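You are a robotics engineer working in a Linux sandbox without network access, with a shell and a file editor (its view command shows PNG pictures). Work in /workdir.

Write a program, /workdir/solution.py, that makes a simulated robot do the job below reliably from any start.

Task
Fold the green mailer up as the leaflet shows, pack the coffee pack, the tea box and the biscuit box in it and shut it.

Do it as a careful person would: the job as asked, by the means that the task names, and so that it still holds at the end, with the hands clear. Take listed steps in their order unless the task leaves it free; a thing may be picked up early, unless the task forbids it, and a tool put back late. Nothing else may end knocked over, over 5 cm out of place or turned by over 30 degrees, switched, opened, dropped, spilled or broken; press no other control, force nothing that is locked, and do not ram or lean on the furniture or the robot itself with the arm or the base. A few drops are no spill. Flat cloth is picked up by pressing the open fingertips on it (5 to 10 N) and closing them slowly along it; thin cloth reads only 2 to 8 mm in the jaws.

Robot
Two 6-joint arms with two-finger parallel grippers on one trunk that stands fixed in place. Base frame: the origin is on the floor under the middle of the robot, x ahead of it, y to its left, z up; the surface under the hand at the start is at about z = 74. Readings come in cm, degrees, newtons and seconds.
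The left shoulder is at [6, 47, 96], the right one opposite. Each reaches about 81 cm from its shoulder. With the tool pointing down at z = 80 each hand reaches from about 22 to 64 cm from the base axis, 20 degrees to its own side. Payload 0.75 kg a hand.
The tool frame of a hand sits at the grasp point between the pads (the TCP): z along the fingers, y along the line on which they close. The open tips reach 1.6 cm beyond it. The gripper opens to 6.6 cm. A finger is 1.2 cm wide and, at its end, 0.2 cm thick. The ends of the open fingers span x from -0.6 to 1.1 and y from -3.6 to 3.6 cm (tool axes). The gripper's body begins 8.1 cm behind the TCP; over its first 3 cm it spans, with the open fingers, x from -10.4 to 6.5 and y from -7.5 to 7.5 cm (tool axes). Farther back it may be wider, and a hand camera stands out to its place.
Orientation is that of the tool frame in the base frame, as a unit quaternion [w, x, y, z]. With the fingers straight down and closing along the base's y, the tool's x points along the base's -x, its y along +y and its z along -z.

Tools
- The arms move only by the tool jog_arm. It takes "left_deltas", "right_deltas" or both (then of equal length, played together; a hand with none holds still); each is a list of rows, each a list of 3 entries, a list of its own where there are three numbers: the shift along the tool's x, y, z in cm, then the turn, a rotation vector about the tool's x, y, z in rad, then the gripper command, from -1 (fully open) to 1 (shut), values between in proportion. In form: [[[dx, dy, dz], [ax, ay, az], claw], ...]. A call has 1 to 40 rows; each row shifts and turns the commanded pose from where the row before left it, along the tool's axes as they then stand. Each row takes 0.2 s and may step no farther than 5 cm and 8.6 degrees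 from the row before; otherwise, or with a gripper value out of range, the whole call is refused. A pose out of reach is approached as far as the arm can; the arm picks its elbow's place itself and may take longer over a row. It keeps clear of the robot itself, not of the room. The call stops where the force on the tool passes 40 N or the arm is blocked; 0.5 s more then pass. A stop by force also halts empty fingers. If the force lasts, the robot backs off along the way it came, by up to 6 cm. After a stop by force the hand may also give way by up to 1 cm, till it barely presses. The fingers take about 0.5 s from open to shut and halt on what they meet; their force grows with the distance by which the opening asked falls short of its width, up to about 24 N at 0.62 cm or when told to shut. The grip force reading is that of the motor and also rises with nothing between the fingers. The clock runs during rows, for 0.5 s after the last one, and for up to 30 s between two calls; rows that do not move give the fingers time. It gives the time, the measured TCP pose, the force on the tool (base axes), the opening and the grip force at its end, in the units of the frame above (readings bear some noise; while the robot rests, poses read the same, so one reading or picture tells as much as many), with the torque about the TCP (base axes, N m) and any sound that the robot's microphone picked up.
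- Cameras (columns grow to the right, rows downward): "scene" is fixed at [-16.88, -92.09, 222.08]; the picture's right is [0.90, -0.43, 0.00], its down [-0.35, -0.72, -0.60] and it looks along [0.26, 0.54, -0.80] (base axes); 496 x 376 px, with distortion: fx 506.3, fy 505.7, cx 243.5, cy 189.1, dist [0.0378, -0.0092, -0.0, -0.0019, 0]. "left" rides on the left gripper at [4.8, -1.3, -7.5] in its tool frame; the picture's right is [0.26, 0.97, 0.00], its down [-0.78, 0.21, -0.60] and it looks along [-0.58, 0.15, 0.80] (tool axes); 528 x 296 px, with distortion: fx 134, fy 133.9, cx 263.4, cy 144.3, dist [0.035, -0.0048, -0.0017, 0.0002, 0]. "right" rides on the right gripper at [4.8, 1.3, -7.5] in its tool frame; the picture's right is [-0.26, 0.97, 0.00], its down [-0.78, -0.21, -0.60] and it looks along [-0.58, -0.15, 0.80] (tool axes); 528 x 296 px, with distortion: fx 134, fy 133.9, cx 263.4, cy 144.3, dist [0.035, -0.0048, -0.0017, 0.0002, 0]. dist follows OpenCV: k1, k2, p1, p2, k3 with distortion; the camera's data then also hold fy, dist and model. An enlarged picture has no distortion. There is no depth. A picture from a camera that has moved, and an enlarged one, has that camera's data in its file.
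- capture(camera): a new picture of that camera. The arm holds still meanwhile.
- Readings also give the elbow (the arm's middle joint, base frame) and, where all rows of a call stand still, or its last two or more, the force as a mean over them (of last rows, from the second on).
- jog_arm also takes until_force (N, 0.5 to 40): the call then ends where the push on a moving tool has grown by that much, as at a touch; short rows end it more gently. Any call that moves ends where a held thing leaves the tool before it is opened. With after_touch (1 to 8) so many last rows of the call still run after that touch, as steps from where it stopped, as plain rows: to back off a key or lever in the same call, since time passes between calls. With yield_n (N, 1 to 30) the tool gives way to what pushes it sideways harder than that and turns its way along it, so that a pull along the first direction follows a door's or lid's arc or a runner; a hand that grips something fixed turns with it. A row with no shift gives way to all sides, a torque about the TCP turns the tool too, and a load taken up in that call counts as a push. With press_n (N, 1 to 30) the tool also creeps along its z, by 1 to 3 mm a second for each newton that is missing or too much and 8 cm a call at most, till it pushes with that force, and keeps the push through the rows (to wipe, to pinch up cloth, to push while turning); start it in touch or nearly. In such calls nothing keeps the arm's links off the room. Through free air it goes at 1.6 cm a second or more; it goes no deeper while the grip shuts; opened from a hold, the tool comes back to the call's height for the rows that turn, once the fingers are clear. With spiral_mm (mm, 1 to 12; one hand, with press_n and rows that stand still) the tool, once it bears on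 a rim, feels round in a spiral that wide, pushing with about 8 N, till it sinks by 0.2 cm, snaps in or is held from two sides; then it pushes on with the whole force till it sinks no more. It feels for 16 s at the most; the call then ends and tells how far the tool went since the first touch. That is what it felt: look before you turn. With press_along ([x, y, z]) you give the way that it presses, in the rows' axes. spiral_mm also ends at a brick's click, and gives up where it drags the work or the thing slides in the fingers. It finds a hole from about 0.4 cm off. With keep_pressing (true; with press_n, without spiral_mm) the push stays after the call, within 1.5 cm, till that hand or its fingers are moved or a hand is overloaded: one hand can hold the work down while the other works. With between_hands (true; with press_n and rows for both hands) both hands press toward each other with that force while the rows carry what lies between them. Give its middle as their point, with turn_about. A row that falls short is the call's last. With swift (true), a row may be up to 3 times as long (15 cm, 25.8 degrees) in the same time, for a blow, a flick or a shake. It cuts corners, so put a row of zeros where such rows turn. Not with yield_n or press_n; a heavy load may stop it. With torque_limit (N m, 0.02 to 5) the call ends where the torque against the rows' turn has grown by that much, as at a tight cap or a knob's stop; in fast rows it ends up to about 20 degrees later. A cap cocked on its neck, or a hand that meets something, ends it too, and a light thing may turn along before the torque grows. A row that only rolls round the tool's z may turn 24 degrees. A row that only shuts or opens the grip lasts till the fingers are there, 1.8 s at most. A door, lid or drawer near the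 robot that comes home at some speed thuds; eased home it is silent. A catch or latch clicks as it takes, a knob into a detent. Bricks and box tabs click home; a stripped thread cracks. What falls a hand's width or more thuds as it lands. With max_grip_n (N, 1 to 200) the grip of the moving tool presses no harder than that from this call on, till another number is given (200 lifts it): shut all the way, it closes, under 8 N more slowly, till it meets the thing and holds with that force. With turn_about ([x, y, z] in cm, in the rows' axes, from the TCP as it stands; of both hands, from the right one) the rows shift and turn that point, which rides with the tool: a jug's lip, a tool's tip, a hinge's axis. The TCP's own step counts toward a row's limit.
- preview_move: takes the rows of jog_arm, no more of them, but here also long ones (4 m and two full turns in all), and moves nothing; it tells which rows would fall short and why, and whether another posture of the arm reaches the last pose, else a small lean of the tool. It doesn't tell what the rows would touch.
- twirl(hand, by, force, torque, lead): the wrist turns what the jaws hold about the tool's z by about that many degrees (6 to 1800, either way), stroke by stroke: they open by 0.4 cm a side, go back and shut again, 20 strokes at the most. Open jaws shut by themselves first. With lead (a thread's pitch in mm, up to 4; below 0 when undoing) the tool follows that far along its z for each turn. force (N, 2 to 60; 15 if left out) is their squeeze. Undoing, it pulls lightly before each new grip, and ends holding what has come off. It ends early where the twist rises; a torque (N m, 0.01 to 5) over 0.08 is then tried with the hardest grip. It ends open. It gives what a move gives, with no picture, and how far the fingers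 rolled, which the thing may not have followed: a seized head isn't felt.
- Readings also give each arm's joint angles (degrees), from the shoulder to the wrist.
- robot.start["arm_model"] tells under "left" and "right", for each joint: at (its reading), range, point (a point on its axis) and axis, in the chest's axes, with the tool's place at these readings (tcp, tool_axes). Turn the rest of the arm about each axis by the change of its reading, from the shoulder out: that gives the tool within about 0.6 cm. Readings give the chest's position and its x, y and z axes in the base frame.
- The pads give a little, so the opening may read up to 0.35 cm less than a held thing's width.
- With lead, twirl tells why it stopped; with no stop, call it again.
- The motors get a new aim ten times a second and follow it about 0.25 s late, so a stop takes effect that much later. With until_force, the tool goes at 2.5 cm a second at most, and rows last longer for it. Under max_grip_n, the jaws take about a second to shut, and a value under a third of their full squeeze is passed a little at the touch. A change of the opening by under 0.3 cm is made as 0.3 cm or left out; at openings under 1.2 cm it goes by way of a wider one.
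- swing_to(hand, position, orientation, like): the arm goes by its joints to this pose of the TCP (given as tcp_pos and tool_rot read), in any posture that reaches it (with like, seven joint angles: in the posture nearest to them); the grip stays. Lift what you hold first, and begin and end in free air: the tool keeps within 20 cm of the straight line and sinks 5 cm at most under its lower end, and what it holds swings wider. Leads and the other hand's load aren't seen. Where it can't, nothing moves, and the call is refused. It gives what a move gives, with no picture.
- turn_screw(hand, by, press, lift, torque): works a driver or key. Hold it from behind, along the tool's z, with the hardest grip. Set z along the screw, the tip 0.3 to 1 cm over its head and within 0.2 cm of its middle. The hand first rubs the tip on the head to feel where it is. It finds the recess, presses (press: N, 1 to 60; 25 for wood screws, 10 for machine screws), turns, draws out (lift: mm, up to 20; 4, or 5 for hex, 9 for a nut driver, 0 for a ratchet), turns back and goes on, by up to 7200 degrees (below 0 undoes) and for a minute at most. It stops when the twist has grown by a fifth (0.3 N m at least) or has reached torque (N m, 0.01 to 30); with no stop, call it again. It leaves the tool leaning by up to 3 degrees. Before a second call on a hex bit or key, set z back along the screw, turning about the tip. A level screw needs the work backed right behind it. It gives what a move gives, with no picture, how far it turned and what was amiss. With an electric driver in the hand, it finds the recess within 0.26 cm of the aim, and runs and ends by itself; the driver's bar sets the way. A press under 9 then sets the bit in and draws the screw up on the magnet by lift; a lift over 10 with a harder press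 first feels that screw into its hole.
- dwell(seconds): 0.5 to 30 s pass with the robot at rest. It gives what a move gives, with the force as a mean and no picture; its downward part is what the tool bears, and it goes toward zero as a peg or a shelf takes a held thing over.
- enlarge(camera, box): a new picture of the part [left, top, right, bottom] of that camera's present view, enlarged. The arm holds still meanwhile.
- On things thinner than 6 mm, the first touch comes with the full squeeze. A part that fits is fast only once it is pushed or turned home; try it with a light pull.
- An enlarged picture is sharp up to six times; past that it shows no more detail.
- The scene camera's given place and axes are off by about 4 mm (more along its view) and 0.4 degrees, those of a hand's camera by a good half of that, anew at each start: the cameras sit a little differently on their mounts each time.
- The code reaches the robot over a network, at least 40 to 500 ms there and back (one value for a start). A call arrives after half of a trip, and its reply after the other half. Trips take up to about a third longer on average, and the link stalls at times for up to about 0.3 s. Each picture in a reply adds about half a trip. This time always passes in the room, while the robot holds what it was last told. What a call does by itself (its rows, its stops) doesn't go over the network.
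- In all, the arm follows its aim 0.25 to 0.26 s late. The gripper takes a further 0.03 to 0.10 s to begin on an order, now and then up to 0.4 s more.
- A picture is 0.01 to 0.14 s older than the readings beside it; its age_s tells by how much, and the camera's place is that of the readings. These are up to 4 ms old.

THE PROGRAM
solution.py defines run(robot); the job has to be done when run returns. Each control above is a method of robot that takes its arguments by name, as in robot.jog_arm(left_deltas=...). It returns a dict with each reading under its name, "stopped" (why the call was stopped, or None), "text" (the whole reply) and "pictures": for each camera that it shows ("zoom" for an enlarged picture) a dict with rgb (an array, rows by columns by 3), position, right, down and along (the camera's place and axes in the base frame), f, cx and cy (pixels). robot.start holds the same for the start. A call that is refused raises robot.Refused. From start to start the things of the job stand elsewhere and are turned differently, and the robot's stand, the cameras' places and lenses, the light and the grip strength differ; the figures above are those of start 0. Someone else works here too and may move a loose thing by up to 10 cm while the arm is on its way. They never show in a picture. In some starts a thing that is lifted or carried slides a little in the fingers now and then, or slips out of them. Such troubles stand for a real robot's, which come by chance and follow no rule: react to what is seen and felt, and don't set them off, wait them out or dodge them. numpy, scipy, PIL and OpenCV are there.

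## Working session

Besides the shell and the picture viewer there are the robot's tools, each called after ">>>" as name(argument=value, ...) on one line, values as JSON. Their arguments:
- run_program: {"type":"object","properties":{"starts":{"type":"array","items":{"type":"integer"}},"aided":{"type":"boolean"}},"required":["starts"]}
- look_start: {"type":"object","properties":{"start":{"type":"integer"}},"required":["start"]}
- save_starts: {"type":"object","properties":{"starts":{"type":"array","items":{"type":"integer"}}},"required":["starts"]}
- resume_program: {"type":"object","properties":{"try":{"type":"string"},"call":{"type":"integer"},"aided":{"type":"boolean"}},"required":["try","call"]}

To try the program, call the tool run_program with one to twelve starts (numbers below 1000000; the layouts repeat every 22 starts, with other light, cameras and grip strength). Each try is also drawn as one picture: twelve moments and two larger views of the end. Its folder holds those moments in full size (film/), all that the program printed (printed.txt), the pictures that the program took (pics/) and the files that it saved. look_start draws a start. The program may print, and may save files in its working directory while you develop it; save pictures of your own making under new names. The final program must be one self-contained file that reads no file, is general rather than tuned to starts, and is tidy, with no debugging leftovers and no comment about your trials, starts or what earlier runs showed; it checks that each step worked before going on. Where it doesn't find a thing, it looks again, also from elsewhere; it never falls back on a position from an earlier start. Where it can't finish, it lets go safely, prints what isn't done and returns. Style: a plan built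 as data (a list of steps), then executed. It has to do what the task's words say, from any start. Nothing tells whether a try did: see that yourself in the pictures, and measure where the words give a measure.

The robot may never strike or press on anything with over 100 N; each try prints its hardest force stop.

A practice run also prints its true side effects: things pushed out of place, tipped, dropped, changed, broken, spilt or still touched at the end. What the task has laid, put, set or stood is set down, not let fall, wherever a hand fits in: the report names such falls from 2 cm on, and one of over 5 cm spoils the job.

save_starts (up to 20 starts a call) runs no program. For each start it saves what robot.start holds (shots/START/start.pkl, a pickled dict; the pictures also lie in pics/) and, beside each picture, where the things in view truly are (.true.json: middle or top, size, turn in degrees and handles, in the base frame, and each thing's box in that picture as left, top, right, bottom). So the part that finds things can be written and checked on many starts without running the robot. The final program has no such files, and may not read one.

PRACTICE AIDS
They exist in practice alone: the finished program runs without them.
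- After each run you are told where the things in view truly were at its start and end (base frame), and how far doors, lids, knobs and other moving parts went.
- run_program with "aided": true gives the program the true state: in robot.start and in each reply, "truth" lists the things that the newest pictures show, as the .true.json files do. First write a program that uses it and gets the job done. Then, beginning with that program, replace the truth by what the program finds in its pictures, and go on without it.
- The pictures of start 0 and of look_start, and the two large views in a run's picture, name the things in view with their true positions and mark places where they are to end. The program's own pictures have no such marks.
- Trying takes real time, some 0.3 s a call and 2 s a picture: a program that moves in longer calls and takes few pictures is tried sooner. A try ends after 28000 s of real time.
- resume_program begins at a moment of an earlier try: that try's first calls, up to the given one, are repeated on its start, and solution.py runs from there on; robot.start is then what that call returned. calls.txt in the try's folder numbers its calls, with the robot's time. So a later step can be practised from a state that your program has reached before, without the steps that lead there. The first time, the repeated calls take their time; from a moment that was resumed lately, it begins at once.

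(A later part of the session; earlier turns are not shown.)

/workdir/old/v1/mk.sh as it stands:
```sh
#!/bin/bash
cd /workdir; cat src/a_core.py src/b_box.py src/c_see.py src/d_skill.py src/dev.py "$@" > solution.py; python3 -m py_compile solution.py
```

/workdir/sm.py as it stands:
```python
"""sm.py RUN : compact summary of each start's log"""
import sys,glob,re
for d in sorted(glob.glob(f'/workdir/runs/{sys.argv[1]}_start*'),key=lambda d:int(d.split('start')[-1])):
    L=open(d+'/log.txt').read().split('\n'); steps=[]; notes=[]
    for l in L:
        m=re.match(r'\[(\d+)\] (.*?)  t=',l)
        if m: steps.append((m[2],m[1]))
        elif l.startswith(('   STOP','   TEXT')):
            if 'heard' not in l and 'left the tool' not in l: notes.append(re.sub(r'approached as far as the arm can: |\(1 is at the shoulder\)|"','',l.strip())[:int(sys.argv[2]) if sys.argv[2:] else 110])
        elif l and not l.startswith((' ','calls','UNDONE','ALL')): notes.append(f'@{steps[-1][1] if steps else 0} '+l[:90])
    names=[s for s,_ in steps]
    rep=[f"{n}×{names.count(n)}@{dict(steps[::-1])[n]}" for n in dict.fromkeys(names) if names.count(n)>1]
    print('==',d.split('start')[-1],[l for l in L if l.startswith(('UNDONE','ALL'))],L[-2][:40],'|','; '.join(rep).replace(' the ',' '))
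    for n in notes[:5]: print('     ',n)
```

```bash
cd /workdir && python3 sm.py 097 | head -80 && wc -l src/*.py && cat mk.sh
```

```text
== 20 [] calls 346 pics 146 real 636 cpu 92 | 
      TEXT 256 [right hand out of reach, row 1 (row 1: the arm would meet the robots body; short by 0.4 cm and 0.0 d
== 40 [] calls 351 pics 146 real 660 cpu 92 | 
== 111 [] calls 319 pics 140 real 608 cpu 87 | 
== 119 [] calls 359 pics 154 real 660 cpu 92 | lay blank straight×2@86; push blank outward×2@322
      STOP 328 stopped in row 5 (right hand): the force on the tool passed its limit at 40 N (t
      @322 push the blank outward: an arm was stopped: stopped in row 5 (right hand): the force on th
== 133 [] calls 320 pics 140 real 666 cpu 90 | 
   399 src/a_core.py
   179 src/b_box.py
   348 src/c_see.py
   327 src/d_skill.py
   127 src/dev.py
   231 src/e_fold.py
   355 src/f_pack.py
   145 src/g_plan.py
  2111 total
#!/bin/bash
# mk.sh [python lines for the dev build]; mk.sh final
cd /workdir; cat src/[a-g]_*.py > solution.py
if [ "$1" != final ]; then cat src/dev.py >> solution.py; for l in "$@"; do echo "$l" >> solution.py; done; fi
python3 -m py_compile solution.py
```

```bash
cd /workdir && cat src/f_pack.py src/g_plan.py
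```

```text
# ---------------------------------------------------------------- the goods

PICKING_AXES = [tilt(*by) for by in product((0, 15, -15, 30, -30), (0, 10, -10, 15, -15, 20, -20))]
DRAGGING_AXES = [tilt(*by) for by in product((0, 15, -15, 30, -30), (0, 15, -15), (0, 180, 90, -90))]
PACKING_AXES = tilt(-14, 0, 180)
PACKED_U = 0.6  # leaves room for the flap behind the front wall
PACKED_EDGE = 8.5  # leaves room for the wings along the side walls


def own_hand(thing):
    return 'left' if thing.place[1] > 0 else 'right'


class Packer(Folder):
    """Picks the goods up and sets them down."""

    def room_at(self, hand, pose):
        """How much room a hand has at a pose low over the table, counted up to what is enough."""
        arm = self.rig.arms[hand]
        if not (arm.has_play(pose) and arm.has_play(shifted(pose, 8 * Z))):
            return -np.inf
        body = arm_points(arm, self.rig.solve(hand, pose), pose.grip)
        height = body[:, 2] - TABLE
        return min(room_distance(body[height > 4]).min(), self.box.distance(body[height > 2.5]).min() + 0.3, 1.5)

    def grasp_for(self, name, depth, orientations):
        """The tool axes, in the good's frame, that take it most squarely; None if the hand has no room there."""
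        good = self.goods[name]
        hand, choices = own_hand(good), []
        for axes, way in product(orientations, (good, good.at(good.place + (0, 0, 180)))):
            pose = way.grasp(axes, depth)
            if (room := self.room_at(hand, pose)) > 1:
                roll = self.rig.solve(hand, pose)[5]
                choices.append((room - np.abs(axes[:2, 2]) @ (0.5, 2.5) - abs(roll + 20) / 2000, way, axes))
        _, self.goods[name], axes = max(choices, key=lambda choice: choice[0], default=(0, good, None))
        return axes

    def drag(self, name):
        """Strokes one of the goods toward the middle of the box or of its side of the table; it follows a little."""
        def at(axes, along, over=0, down=0):
            tip = good.point(0, 0, good.size[2] + over) + along * way
            return Pose(tip - axes @ fingertip(), axes, SHUT, -down * Z)

        good = self.goods[name]
        hand = own_hand(good)
        way = unit(np.r_[(self.box.place[:2] if good.base else (42, 36 * SIDE[hand])) - good.place[:2], 0])
        axes = max(DRAGGING_AXES, key=lambda axes: min(self.room_at(hand, at(axes, along)) for along in (-1, 3)))
        self.park(OTHER[hand])
        self.travel(hand, at(axes, -1, 6))
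        self.rig.move({hand: [at(axes, -1, 1), at(axes, -1), at(axes, -1, down=4)]}, step=1.5, rest=1)
        self.rig.move({hand: [at(axes, 3, down=4), at(axes, 3, 2)]}, step=0.5)
        self.inspect(hand, name, at(axes, 3, 8)._replace(grip=OPEN))

    def hover(self, name, depth, orientations):
        """Brings an open hand over one of the goods, and follows it if it is moved; gives the hand and its axes."""
        def over(height):
            axes = self.grasp_for(name, depth, orientations)
            if axes is None:
                raise Trouble(f'the hand has no room at the {name}')
            return shifted(self.goods[name].grasp(axes, depth), height * Z)

        earlier = np.inf
        for _ in range(5):
            hand = own_hand(self.goods[name])
            self.park(OTHER[hand])
            if self.inspect(hand, name, over(9)) and hand == own_hand(self.goods[name]):
                pose, good = over(8 if self.goods[name].base else 5), self.goods[name]
                self.travel(hand, pose)
                latest = self.recognise(name, [self.picture(hand)], good.place) or good
                if np.linalg.norm(latest.origin - good.origin) < 2 or np.linalg.norm(earlier - good.origin) < 1:
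                    return hand, good.R.T @ pose.R
                self.goods[name], earlier = latest, good.origin
        raise Trouble(f'the hand cannot get over the {name}')

    def pick(self, name, depth, orientations):
        """Takes one of the goods by its long sides; gives the hand, and a function for its pose at a place."""
        def at(place, base, grip=SHUT):
            return good.at(place, base).grasp(axes, depth, grip)

        hand, axes = self.hover(name, depth, orientations)
        rig, good = self.rig, self.goods[name]
        astride = at(good.place, good.base, grip_for(good.size[1] + 1) if good.base else OPEN)
        rig.move({hand: astride}, step=1, rest=1)
        if rig.pose(hand).p[2] - rig.target(hand).p[2] > 0.5 * depth:
            self.lift_off(hand)
            raise Trouble(f'a finger has come down on the {name}')
        grasp = at(good.place, good.base)
        rig.move({hand: grasp}, rest=9, max_grip_n=20)
        if abs(rig.gap(hand) - good.size[1]) > 0.7:
            raise Trouble(f'the {name} is not in the jaws')
        self.load[hand] = name, (good.corners() - grasp.p) @ grasp.R
        self.packed.discard(name)
        rig.move({hand: at(good.place, 8.3 if good.base else 1.5)}, step=1.5, carrying=True)
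        return hand, at

    def set_down(self, hand, at, place, base, play):
        """Lowers the good that a hand carries, opens by play and rises."""
        rig, good = self.rig, self.goods[self.load[hand][0]]
        if rig.gap(hand) < good.size[1] - 0.7:
            raise Trouble(f'the {good.name} has slipped out')
        if base:
            self.packed.add(good.name)
        rig.move({hand: at(place, base + 1.3)}, step=1.2, rest=1, carrying=True)
        rig.trim(hand, carrying=True)
        rig.move({hand: at(place, base - 0.1)}, step=0.7, rest=1, carrying=True)
        grip = grip_for(good.size[1] + play)
        rig.move({hand: at(place, base - 0.1, grip)}, rest=3, max_grip_n=200)
        del self.load[hand]
        self.goods[good.name] = good.at(place, base)
        rig.move({hand: [at(place, base + 3, grip), at(place, base + 11, grip)]}, step=1.5, rest=1)
        self.inspect(hand, good.name, at(place, base + 11, OPEN))

    def is_aside(self, name):
        corners = self.goods[name].corners()
        return np.abs(corners[:, 1]).min() > 34.5 and corners[:, 0].min() > 23

    def free_spots(self, good, hand):
        """Places at a hand's side of the table, the nearest one that the other goods leave free first."""
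        others = [other for other in self.goods.values() if other.name != good.name]

        def cost(place):
            corners = good.at(place).corners()
            room = min(other.distance(np.linspace(corners, corners[::-1], 5).reshape(-1, 3)).min() for other in others)
            turned = abs((place[2] - good.place[2] + 180) % 360 - 180)
            return np.hypot(*(place - good.place)[:2]) + 20 * max(4 - room, 0) + turned / 100

        return sorted(np.array(list(product(range(30, 54, 2), (39, 43, 48), (0, 180)))) * (1, SIDE[hand], 1), key=cost)

    def make_room(self, name):
        """Carries the tray away from a good that lies against it; a good that is cornered elsewhere is dragged."""
        good = self.goods[name]
        if self.locked and not good.base and self.box.distance(good.corners()).min() < 5:
            hand = OTHER[own_hand(good)]
            self.clamp(hand, self.box.place + 7 * SIDE[hand] * Y)
            self.unclamp()
        else:
            self.drag(name)

    def set_aside(self, name):
        """Moves one of the goods out of the room that the work on the mailer takes."""
        if self.grasp_for(name, 1.9, PICKING_AXES) is None:
            self.make_room(name)
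        hand, at = self.pick(name, 1.9, PICKING_AXES)
        place = min(self.free_spots(self.goods[name], hand), key=lambda p: not self.rig.arms[hand].has_play(at(p, 0)))
        self.travel(hand, at(place, 1.5))
        self.set_down(hand, at, place, 0, 1.4)

    def packed_corners(self, name):
        return self.box.local(self.goods[name].corners())

    def is_packed(self, name):
        inside = (np.abs(self.packed_corners(name)[:, :2]) < (6.2, 9.7)).all()
        return inside and name in self.packed and self.goods[name].base == CARD

    def pack(self, name, depth, v=None):
        """Sets one of the goods into the box, at v or else between the others.

        It is carried low up to the box. If it lies awkwardly, it is only set aside for a next try."""
        def in_base(across):
            return np.r_[self.box.point(PACKED_U, across, 0)[:2], self.box.place[2]]

        if self.grasp_for(name, depth, [PACKING_AXES]) is None:
            return self.set_aside(name)
        if v is None:
            edges = [self.packed_corners(other)[:, 1] for other in self.goods if other != name]
            v = np.mean([edge[np.abs(edge).argmin()] for edge in edges])
        hand, at = self.pick(name, depth, [PACKING_AXES])
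        way = [at(in_base(v), height) for height in (8.3, 8.3, 6.4, 4.5)]
        if not self.goods[name].base:
            beside = in_base(19 * SIDE[hand])
            self.travel(hand, at(beside, 1.5))
            way.insert(0, at(beside, 8.3))
        self.rig.move({hand: way}, carrying=True)
        self.set_down(hand, at, in_base(v), CARD, 0.35)
        if len(self.packed) == len(self.goods):
            self.check_packed(hand)

    def outer_edge(self, name):
        return np.abs(self.packed_corners(name)[:, 1]).max()

    def shove(self, name):
        """Pushes a packed good up to its side wall, with the hand from across the box."""
        u, v, _ = self.box.local(self.goods[name].origin)
        side, half = np.sign(v), self.goods[name].size[1] / 2
        hand, end = 'right' if side > 0 else 'left', PACKED_EDGE - half

        def at(middle, w):
            return self.box.pose((u, side * (middle - half - 0.6), w), mirrored(hand, tilt(-6, 10, 90)), grip_for(3.5))

        self.park(OTHER[hand])
        self.approach(hand, at(abs(v) - 1.2, 13))
        self.rig.move({hand: at(abs(v) - 1.2, 1.4)}, step=2)
        self.rig.move({hand: at(end, 1.4)}, step=0.5, rest=1)
        self.rig.move({hand: [at(end - 1, 1.4), at(end - 1, 13)]}, rest=1)
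        self.inspect(hand, name, at(end - 1, 13)._replace(grip=OPEN))

    def check_packed(self, hand):
        """Looks where all the goods lie in the box."""
        self.park(OTHER[hand])
        self.travel(hand, self.box.pose((PACKED_U, 0, 13), PACKING_AXES, OPEN))
        views = [self.picture(hand)]
        for name, good in self.goods.items():
            self.goods[name] = self.recognise(name, views, good.place) or good

    def draw_in(self, name):
        """Draws a packed good away from its side wall, with a fingertip on its top."""
        u, v, _ = self.box.local(self.goods[name].origin)
        hand, end = 'left' if v > 0 else 'right', v - np.sign(v) * (self.outer_edge(name) - PACKED_EDGE + 0.3)

        def at(v, over=0, down=0):
            return self.box.pose((u, v, CARD + self.goods[name].size[2] + over), PACKING_AXES, push=(0, 0, -down))

        self.park(OTHER[hand])
        self.approach(hand, at(v, 9))
        self.rig.move({hand: [at(v, 1), at(v), at(v, down=5)]}, step=1.5, rest=1)
        self.rig.move({hand: at(end, down=5)}, step=0.3, rest=1)
        self.rig.move({hand: [at(end), at(end, 9)]}, step=1.5)
        self.look()
        self.check_packed(hand)


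# ---------------------------------------------------------------- shutting the box

class Job(Packer):
    """Shuts the packed box, and gets the hands free when something has gone wrong."""

    def crease_flap(self):
        """Slides the open jaws over the flap from its side and bends it."""
        self.clamp('right')
        rig, lid, start = self.rig, self.box.folds['lid'], self.box.folds['flap']

        def at(angle, gap=0.7, v=7):
            box = self.box.but({'lid': lid + angle / 15, 'flap': angle})
            return box.pose(box.spot('flap', 27.42, v), box.axes('flap') @ lean(90, 90, -90), grip_for(gap))

        self.travel('left', at(start, 6.6, 19))
        rig.move({'left': at(start, 6.6)}, step=2, rest=1)
        for gap in (1.3, 0.7):
            rig.move({'left': at(start, gap)}, rest=3)
        rig.move({'left': [*map(at, span(start, 120, 17))]}, rest=1)
        rig.wait(3)
        rig.move({'left': [*map(at, span(120, 55, 17))]})
        rig.move({'left': at(55, 3.3)}, rest=2)
        rig.move({'left': at(55, 3.3, 20)})
        self.unclamp()

    def fold_wings(self, place):
        """Holds the lid by both wings, creases it, and lowers it with the wings folded in.

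        On the way the box is slid out to a place where the wrists have room behind the wings."""
        rig, folds = self.rig, self.box.folds

        def at(hand, lid, wing, gap=0, down=0, box=None):
            box, panel = (box or self.box).but({'lid': lid, hand + ' wing': wing}), hand + ' wing'
            axes = box.axes(panel) @ mirrored(hand, lean(49, 90, -90))
            return box.pose(box.spot(panel, 19.95, 12.38 * SIDE[hand]), axes, grip_for(gap), push=(0, 0, -down))

        def found(hand, gap):
            return at(hand, folds['lid'], folds[hand + ' wing'], gap)

        def both(way, down, **pace):
            rig.move({h: [at(h, lid, wing, down=down) for lid, wing in way] for h in HANDS}, rest=1, **pace)

        for hand in HANDS:
            self.approach(hand, backed(found(hand, 6.6), 7), bend=-1)
        for gap in (6.6, 1.3):
            rig.move({h: found(h, gap) for h in HANDS}, step=2, rest=3)
        rig.move({h: found(h, 0) for h in HANDS}, rest=4, max_grip_n=12)
        start = min(folds['lid'], 8)
        both([(start, np.mean([folds[h + ' wing'] for h in HANDS]) / 2), (start, -5), (0, -5)], 2)
        boxes = self.box.on_the_way(place, 5)
        rig.move({h: [at(h, lid, -5, down=4, box=box) for lid, box in zip((14, 28, 42, 56, 70), boxes)] for h in HANDS},
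                 step=2, rest=1)
        self.box = boxes[-1]
        rig.wait(10)
        both([(50, 0), (30, 0), (8, 0)], 2)
        both([(8, wing) for wing in span(0, 92, 16)], 1, turn_step=2.5)
        both([(lid, 92) for lid in span(8, 39, 8)], 2)
        rig.wait(4)
        both([(39, 90)], 0)
        rig.move({h: at(h, 39, 90, 2.2) for h in HANDS}, rest=6, max_grip_n=200)
        out = {h: backed(at(h, 39, 90, 2.2), 5.3) for h in HANDS}
        rig.move(out, step=1, rest=1)
        away = [vec(0, 6, 0), vec(2, 12, 8)]
        rig.move({h: [shifted(out[h], by * (1, SIDE[h], 1)) for by in away] for h in HANDS}, step=2)

    def tuck_flap(self):
        """Leads the flap in behind the front wall, while the right hand backs the box."""
        rig, box = self.rig, self.box
        lid, flap = box.folds['lid'], box.folds['flap']

        def finger(lid, flap, gap=0.25, down=0):
            point = box.but({'lid': lid, 'flap': flap}).spot('flap', 27.72, -2, -gap)
            axes = turn(Y, -np.interp(lid, [55, 62, 71], [16, 22, 28])) @ lean(90, 14)
            return box.pose(point, axes, grip_for(4.5), -1, (0, 0, -down))

        def backstop(u, w=4.2):
            return box.pose((u, -1.5, w), turn(Y, 20) @ lean(-90, 20, 90), grip_for(5))

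        self.approach('right', backstop(10, 16))
        self.travel('left', finger(lid, flap, 7))
        rig.move({'right': [backstop(8.5), backstop(7)]}, step=1.5)
        way = [(lid, flap), (lid + 2, max(flap, 75)), (max(lid + 5, 52), 100), (max(lid + 7, 56), 114)]
        rig.move({'left': [finger(*angles) for angles in way]}, step=1, rest=1)
        lowering = [finger(61, 117, down=1.5), finger(66, 116, down=3), finger(71, 112, down=4.5)]
        rig.move({'left': lowering}, step=0.7, rest=2)
        rig.move({'left': [finger(71, 108, 1), backed(finger(71, 108, 1), 8)]})
        rig.move({'right': [backstop(8.5), backstop(10, 16)]})

    def press_lid(self):
        def at(angle, gap=0.25, force=0):
            return self.box.pose(self.on_lid(angle, 10, 0, -gap), tilt(-10, 12, 180), push=(0, 0, -force))

        start = self.box.folds['lid']
        self.park('right')
        self.approach('left', at(start - 2, 4))
        self.rig.move({'left': [at(start), *map(at, span(start, 90, 7)), at(90, force=7)]}, step=0.7, rest=2)
        self.rig.wait(15)
        self.rig.move({'left': [at(90), at(90, 8)]}, step=1)

    def let_go(self):
        """Frees each hand that is at work. A good that is still held is put back, one that has fallen is looked for."""
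        rig = self.rig
        for hand, (name, _) in list(self.load.items()):
            try:
                rig.wait(1)
                if held := rig.gap(hand) > 2:
                    self.put_back(hand, self.goods[name])
            finally:
                del self.load[hand]
            if not held:
                self.look_below(hand, self.goods[name])
        for hand in HANDS:
            if hand != self.holder and self.clearance(hand, rig.joints(hand), rig.grip[hand]) < 3:
                pose = rig.pose(hand)._replace(grip=min(rig.grip[hand], grip_for(rig.gap(hand) + 1.5)))
                rig.move({hand: pose}, rest=3, max_grip_n=200)
                rig.move({hand: [backed(pose, 5), shifted(backed(pose, 8), 3 * Z)]}, step=1.5)

    def look_below(self, hand, good):
        pose = self.rig.pose(hand)
        over = pose._replace(p=vec(*pose.p[:2], TABLE + 14))
        self.goods[good.name] = good.at((*pose.p[:2], good.place[2]), CARD * self.in_box(pose.p))
        self.rig.move({hand: over}, max_grip_n=200)
        self.inspect(hand, good.name, over._replace(grip=OPEN))

    def put_back(self, hand, good):
        pose, corners = self.rig.pose(hand), self.load[hand][1]
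        under = pose.p[2] - (pose.p + corners @ pose.R.T)[:, 2].min()
        x, y, _ = self.free_spots(good, hand)[0]
        self.rig.move({hand: pose._replace(p=vec(*pose.p[:2], TABLE + under + 8.5))}, carrying=True)
        self.travel(hand, pose._replace(p=vec(x, y, TABLE + under + 4)))
        self.rig.move({hand: pose._replace(p=vec(x, y, TABLE + under))}, step=1.2, rest=1, carrying=True)
        self.goods[good.name] = good.at((x, y, 0), 0)


# ---------------------------------------------------------------- the plan

# act(job) does a step and done(job) tells whether it is done. folds are the angles at which the
# creases should then come to rest; the mailer is looked at afterwards unless they are None.
# needs names an earlier step that must still hold; locks are the folds that the step fixes for good.
Step = namedtuple('Step', 'name act done folds needs locks', defaults=[None, None, ()])
TRIES = 10


def do(skill, *args):
    return lambda job: skill(job, *args)


def folded(least):
    return lambda job: all(job.box.folds[name] >= angle for name, angle in least.items())


def either(*checks):
    return lambda job: any(check(job) for check in checks)


def ear_steps(hand, place):
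    return [Step(f'fold the {hand} {end} ear in', do(Job.fold_ear, hand, end, top, place),
                 folded({f'{hand} {end} ear': 62}), {f'{hand} {end} ear': rest})
            for end, top, rest in (('back', 158, 85), ('front', 152, 92))]


def side_steps(hand, place):
    outer, inner = hand + ' outer wall', hand + ' inner wall'
    upright = dict.fromkeys([outer, inner, hand + ' front ear', hand + ' back ear', 'front wall', 'back wall'], 90)
    return [Step(f'curl the {hand} side', do(Job.curl_side, hand, place), folded({outer: 35, inner: 15}),
                 {outer: 50, inner: 31}),
            Step(f'roll and lock the {hand} side', do(Job.roll_side, hand, place),
                 lambda job: inner in job.locked and job.box.folds[outer] > 80, upright,
                 needs=f'curl the {hand} side', locks=upright)]


def packing_step(name, depth, v=None):
    return Step(f'pack the {name}', do(Job.pack, name, depth, v), do(Job.is_packed, name),
                needs='set the tray straight')


def shoving_step(name):
    return Step(f'push the {name} to its wall', do(Job.shove, name),
                lambda job: job.outer_edge(name) > PACKED_EDGE - 0.35)


def room_step(name):
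    return Step(f'leave room for a wing beside the {name}', do(Job.draw_in, name),
                lambda job: job.outer_edge(name) < PACKED_EDGE + 0.4)


def make_plan():
    near, far, middle, outmost, closing = (31.5, -2, 0), (43.5, -2, 0), (39.5, 1, 0), (51.5, 0, 0), (37, -3, -5)
    facing = {'left': (42, -2, -12), 'right': (42, -2, 12)}
    wings_in = {'lid': 27, 'left wing': 72, 'right wing': 72}
    return [
        Step('find the blank and the goods', Job.survey, lambda job: job.seen is not None),
        *(Step(f'set the {name} aside', do(Job.set_aside, name), do(Job.is_aside, name)) for name in SIZES),
        Step('lay the blank straight', do(Job.lay_blank, near), do(Job.lies_at, near, (1.5, 2, 5)), {}),
        Step('lift the right wing', Job.lift_wing, either(folded({'right wing': 10}), folded({'back wall': 10})),
             {'right wing': 16}),
        Step('bend the front wall', Job.bend_front_wall, folded({'front wall': 9}), {'front wall': 18},
             needs='lift the right wing'),
        Step('raise the back wall', Job.raise_back_wall, folded({'back wall': 68}),
             {'back wall': 86, 'lid': 3, 'left back ear': -35, 'right back ear': -35}, needs='lift the right wing'),
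        Step('push the blank outward', do(Job.push_blank, far), do(Job.lies_at, far + 2 * X, (4, 5, 10)), {}),
        Step('raise the front wall', Job.raise_front_wall, folded({'front wall': 58}), {'front wall': 76}),
        *ear_steps('right', facing['right']),
        *ear_steps('left', facing['left']),
        *side_steps('left', facing['left']),
        Step('lean the lid back', Job.lean_lid_back, lambda job: job.box.folds['lid'] < -15, {'lid': -30}),
        *side_steps('right', facing['right']),
        Step('set the tray straight', do(Job.carry_to, middle),
             lambda job: not job.holder and job.lies_at(middle, (2.5, 2.5, 6)), {}),
        packing_step('coffee pack', 2.1, 3.3),
        shoving_step('coffee pack'),
        packing_step('tea box', 2.0, -3.1),
        shoving_step('tea box'),
        packing_step('biscuit box', 1.0),
        *map(room_step, SIZES),
        Step('crease the flap', Job.crease_flap, folded({'flap': 40}), {'flap': 54}),
        Step('fold the wings in', do(Job.fold_wings, outmost), folded(wings_in),
             {'lid': 37, 'left wing': 86, 'right wing': 86}),
        Step('draw the box near', do(Job.draw_near, closing), lambda job: job.box.place[0] < 41, {}),
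        Step('tuck the flap in', Job.tuck_flap, folded({'lid': 58, 'flap': 85}), {'lid': 70, 'flap': 104},
             needs='fold the wings in'),
        Step('press the lid shut', Job.press_lid, folded({'lid': 85, 'flap': 80}), {'lid': 89, 'flap': 91},
             needs='tuck the flap in'),
    ]


def attempt(name, *actions):
    """Does things in turn, up to the first that gets into trouble; tells whether all went well."""
    try:
        for action in actions:
            action()
    except Trouble as trouble:
        print(f'{name}: {trouble}')
        return False
    return True


def perform(job, step):
    """Tries a step once, and looks at what came of it."""
    if not attempt(step.name, lambda: step.act(job)):
        attempt('letting go', job.let_go)
        seen = not job.seen or attempt('looking', lambda: job.look(step.folds))
    else:
        seen = step.folds is None or attempt('looking', lambda: job.note(step.folds), job.look)
    if not seen:
        job.box = job.seen


def execute(job, plan):
    """Works through the plan; gives the steps that are left undone."""
    names, tries, i = [step.name for step in plan], Counter(), 0
    while i < len(plan):
        step = plan[i]
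        if step.done(job):
            job.locked.update(step.locks)
            if step.locks:
                job.note(step.locks)
            i += 1
        elif tries[i] == TRIES:
            break
        elif step.needs and not plan[names.index(step.needs)].done(job):
            tries[i] += 1
            i = names.index(step.needs)
        else:
            tries[i] += 1
            perform(job, step)
    return plan[i:]


def run(robot):
    job = Job(robot)
    undone = execute(job, make_plan())
    attempt('clearing the hands', job.unclamp, lambda: job.park(*HANDS))
    if undone:
        print('Not done: ' + '; '.join(step.name for step in undone))
    else:
        print('The mailer is folded, packed and shut.')
```

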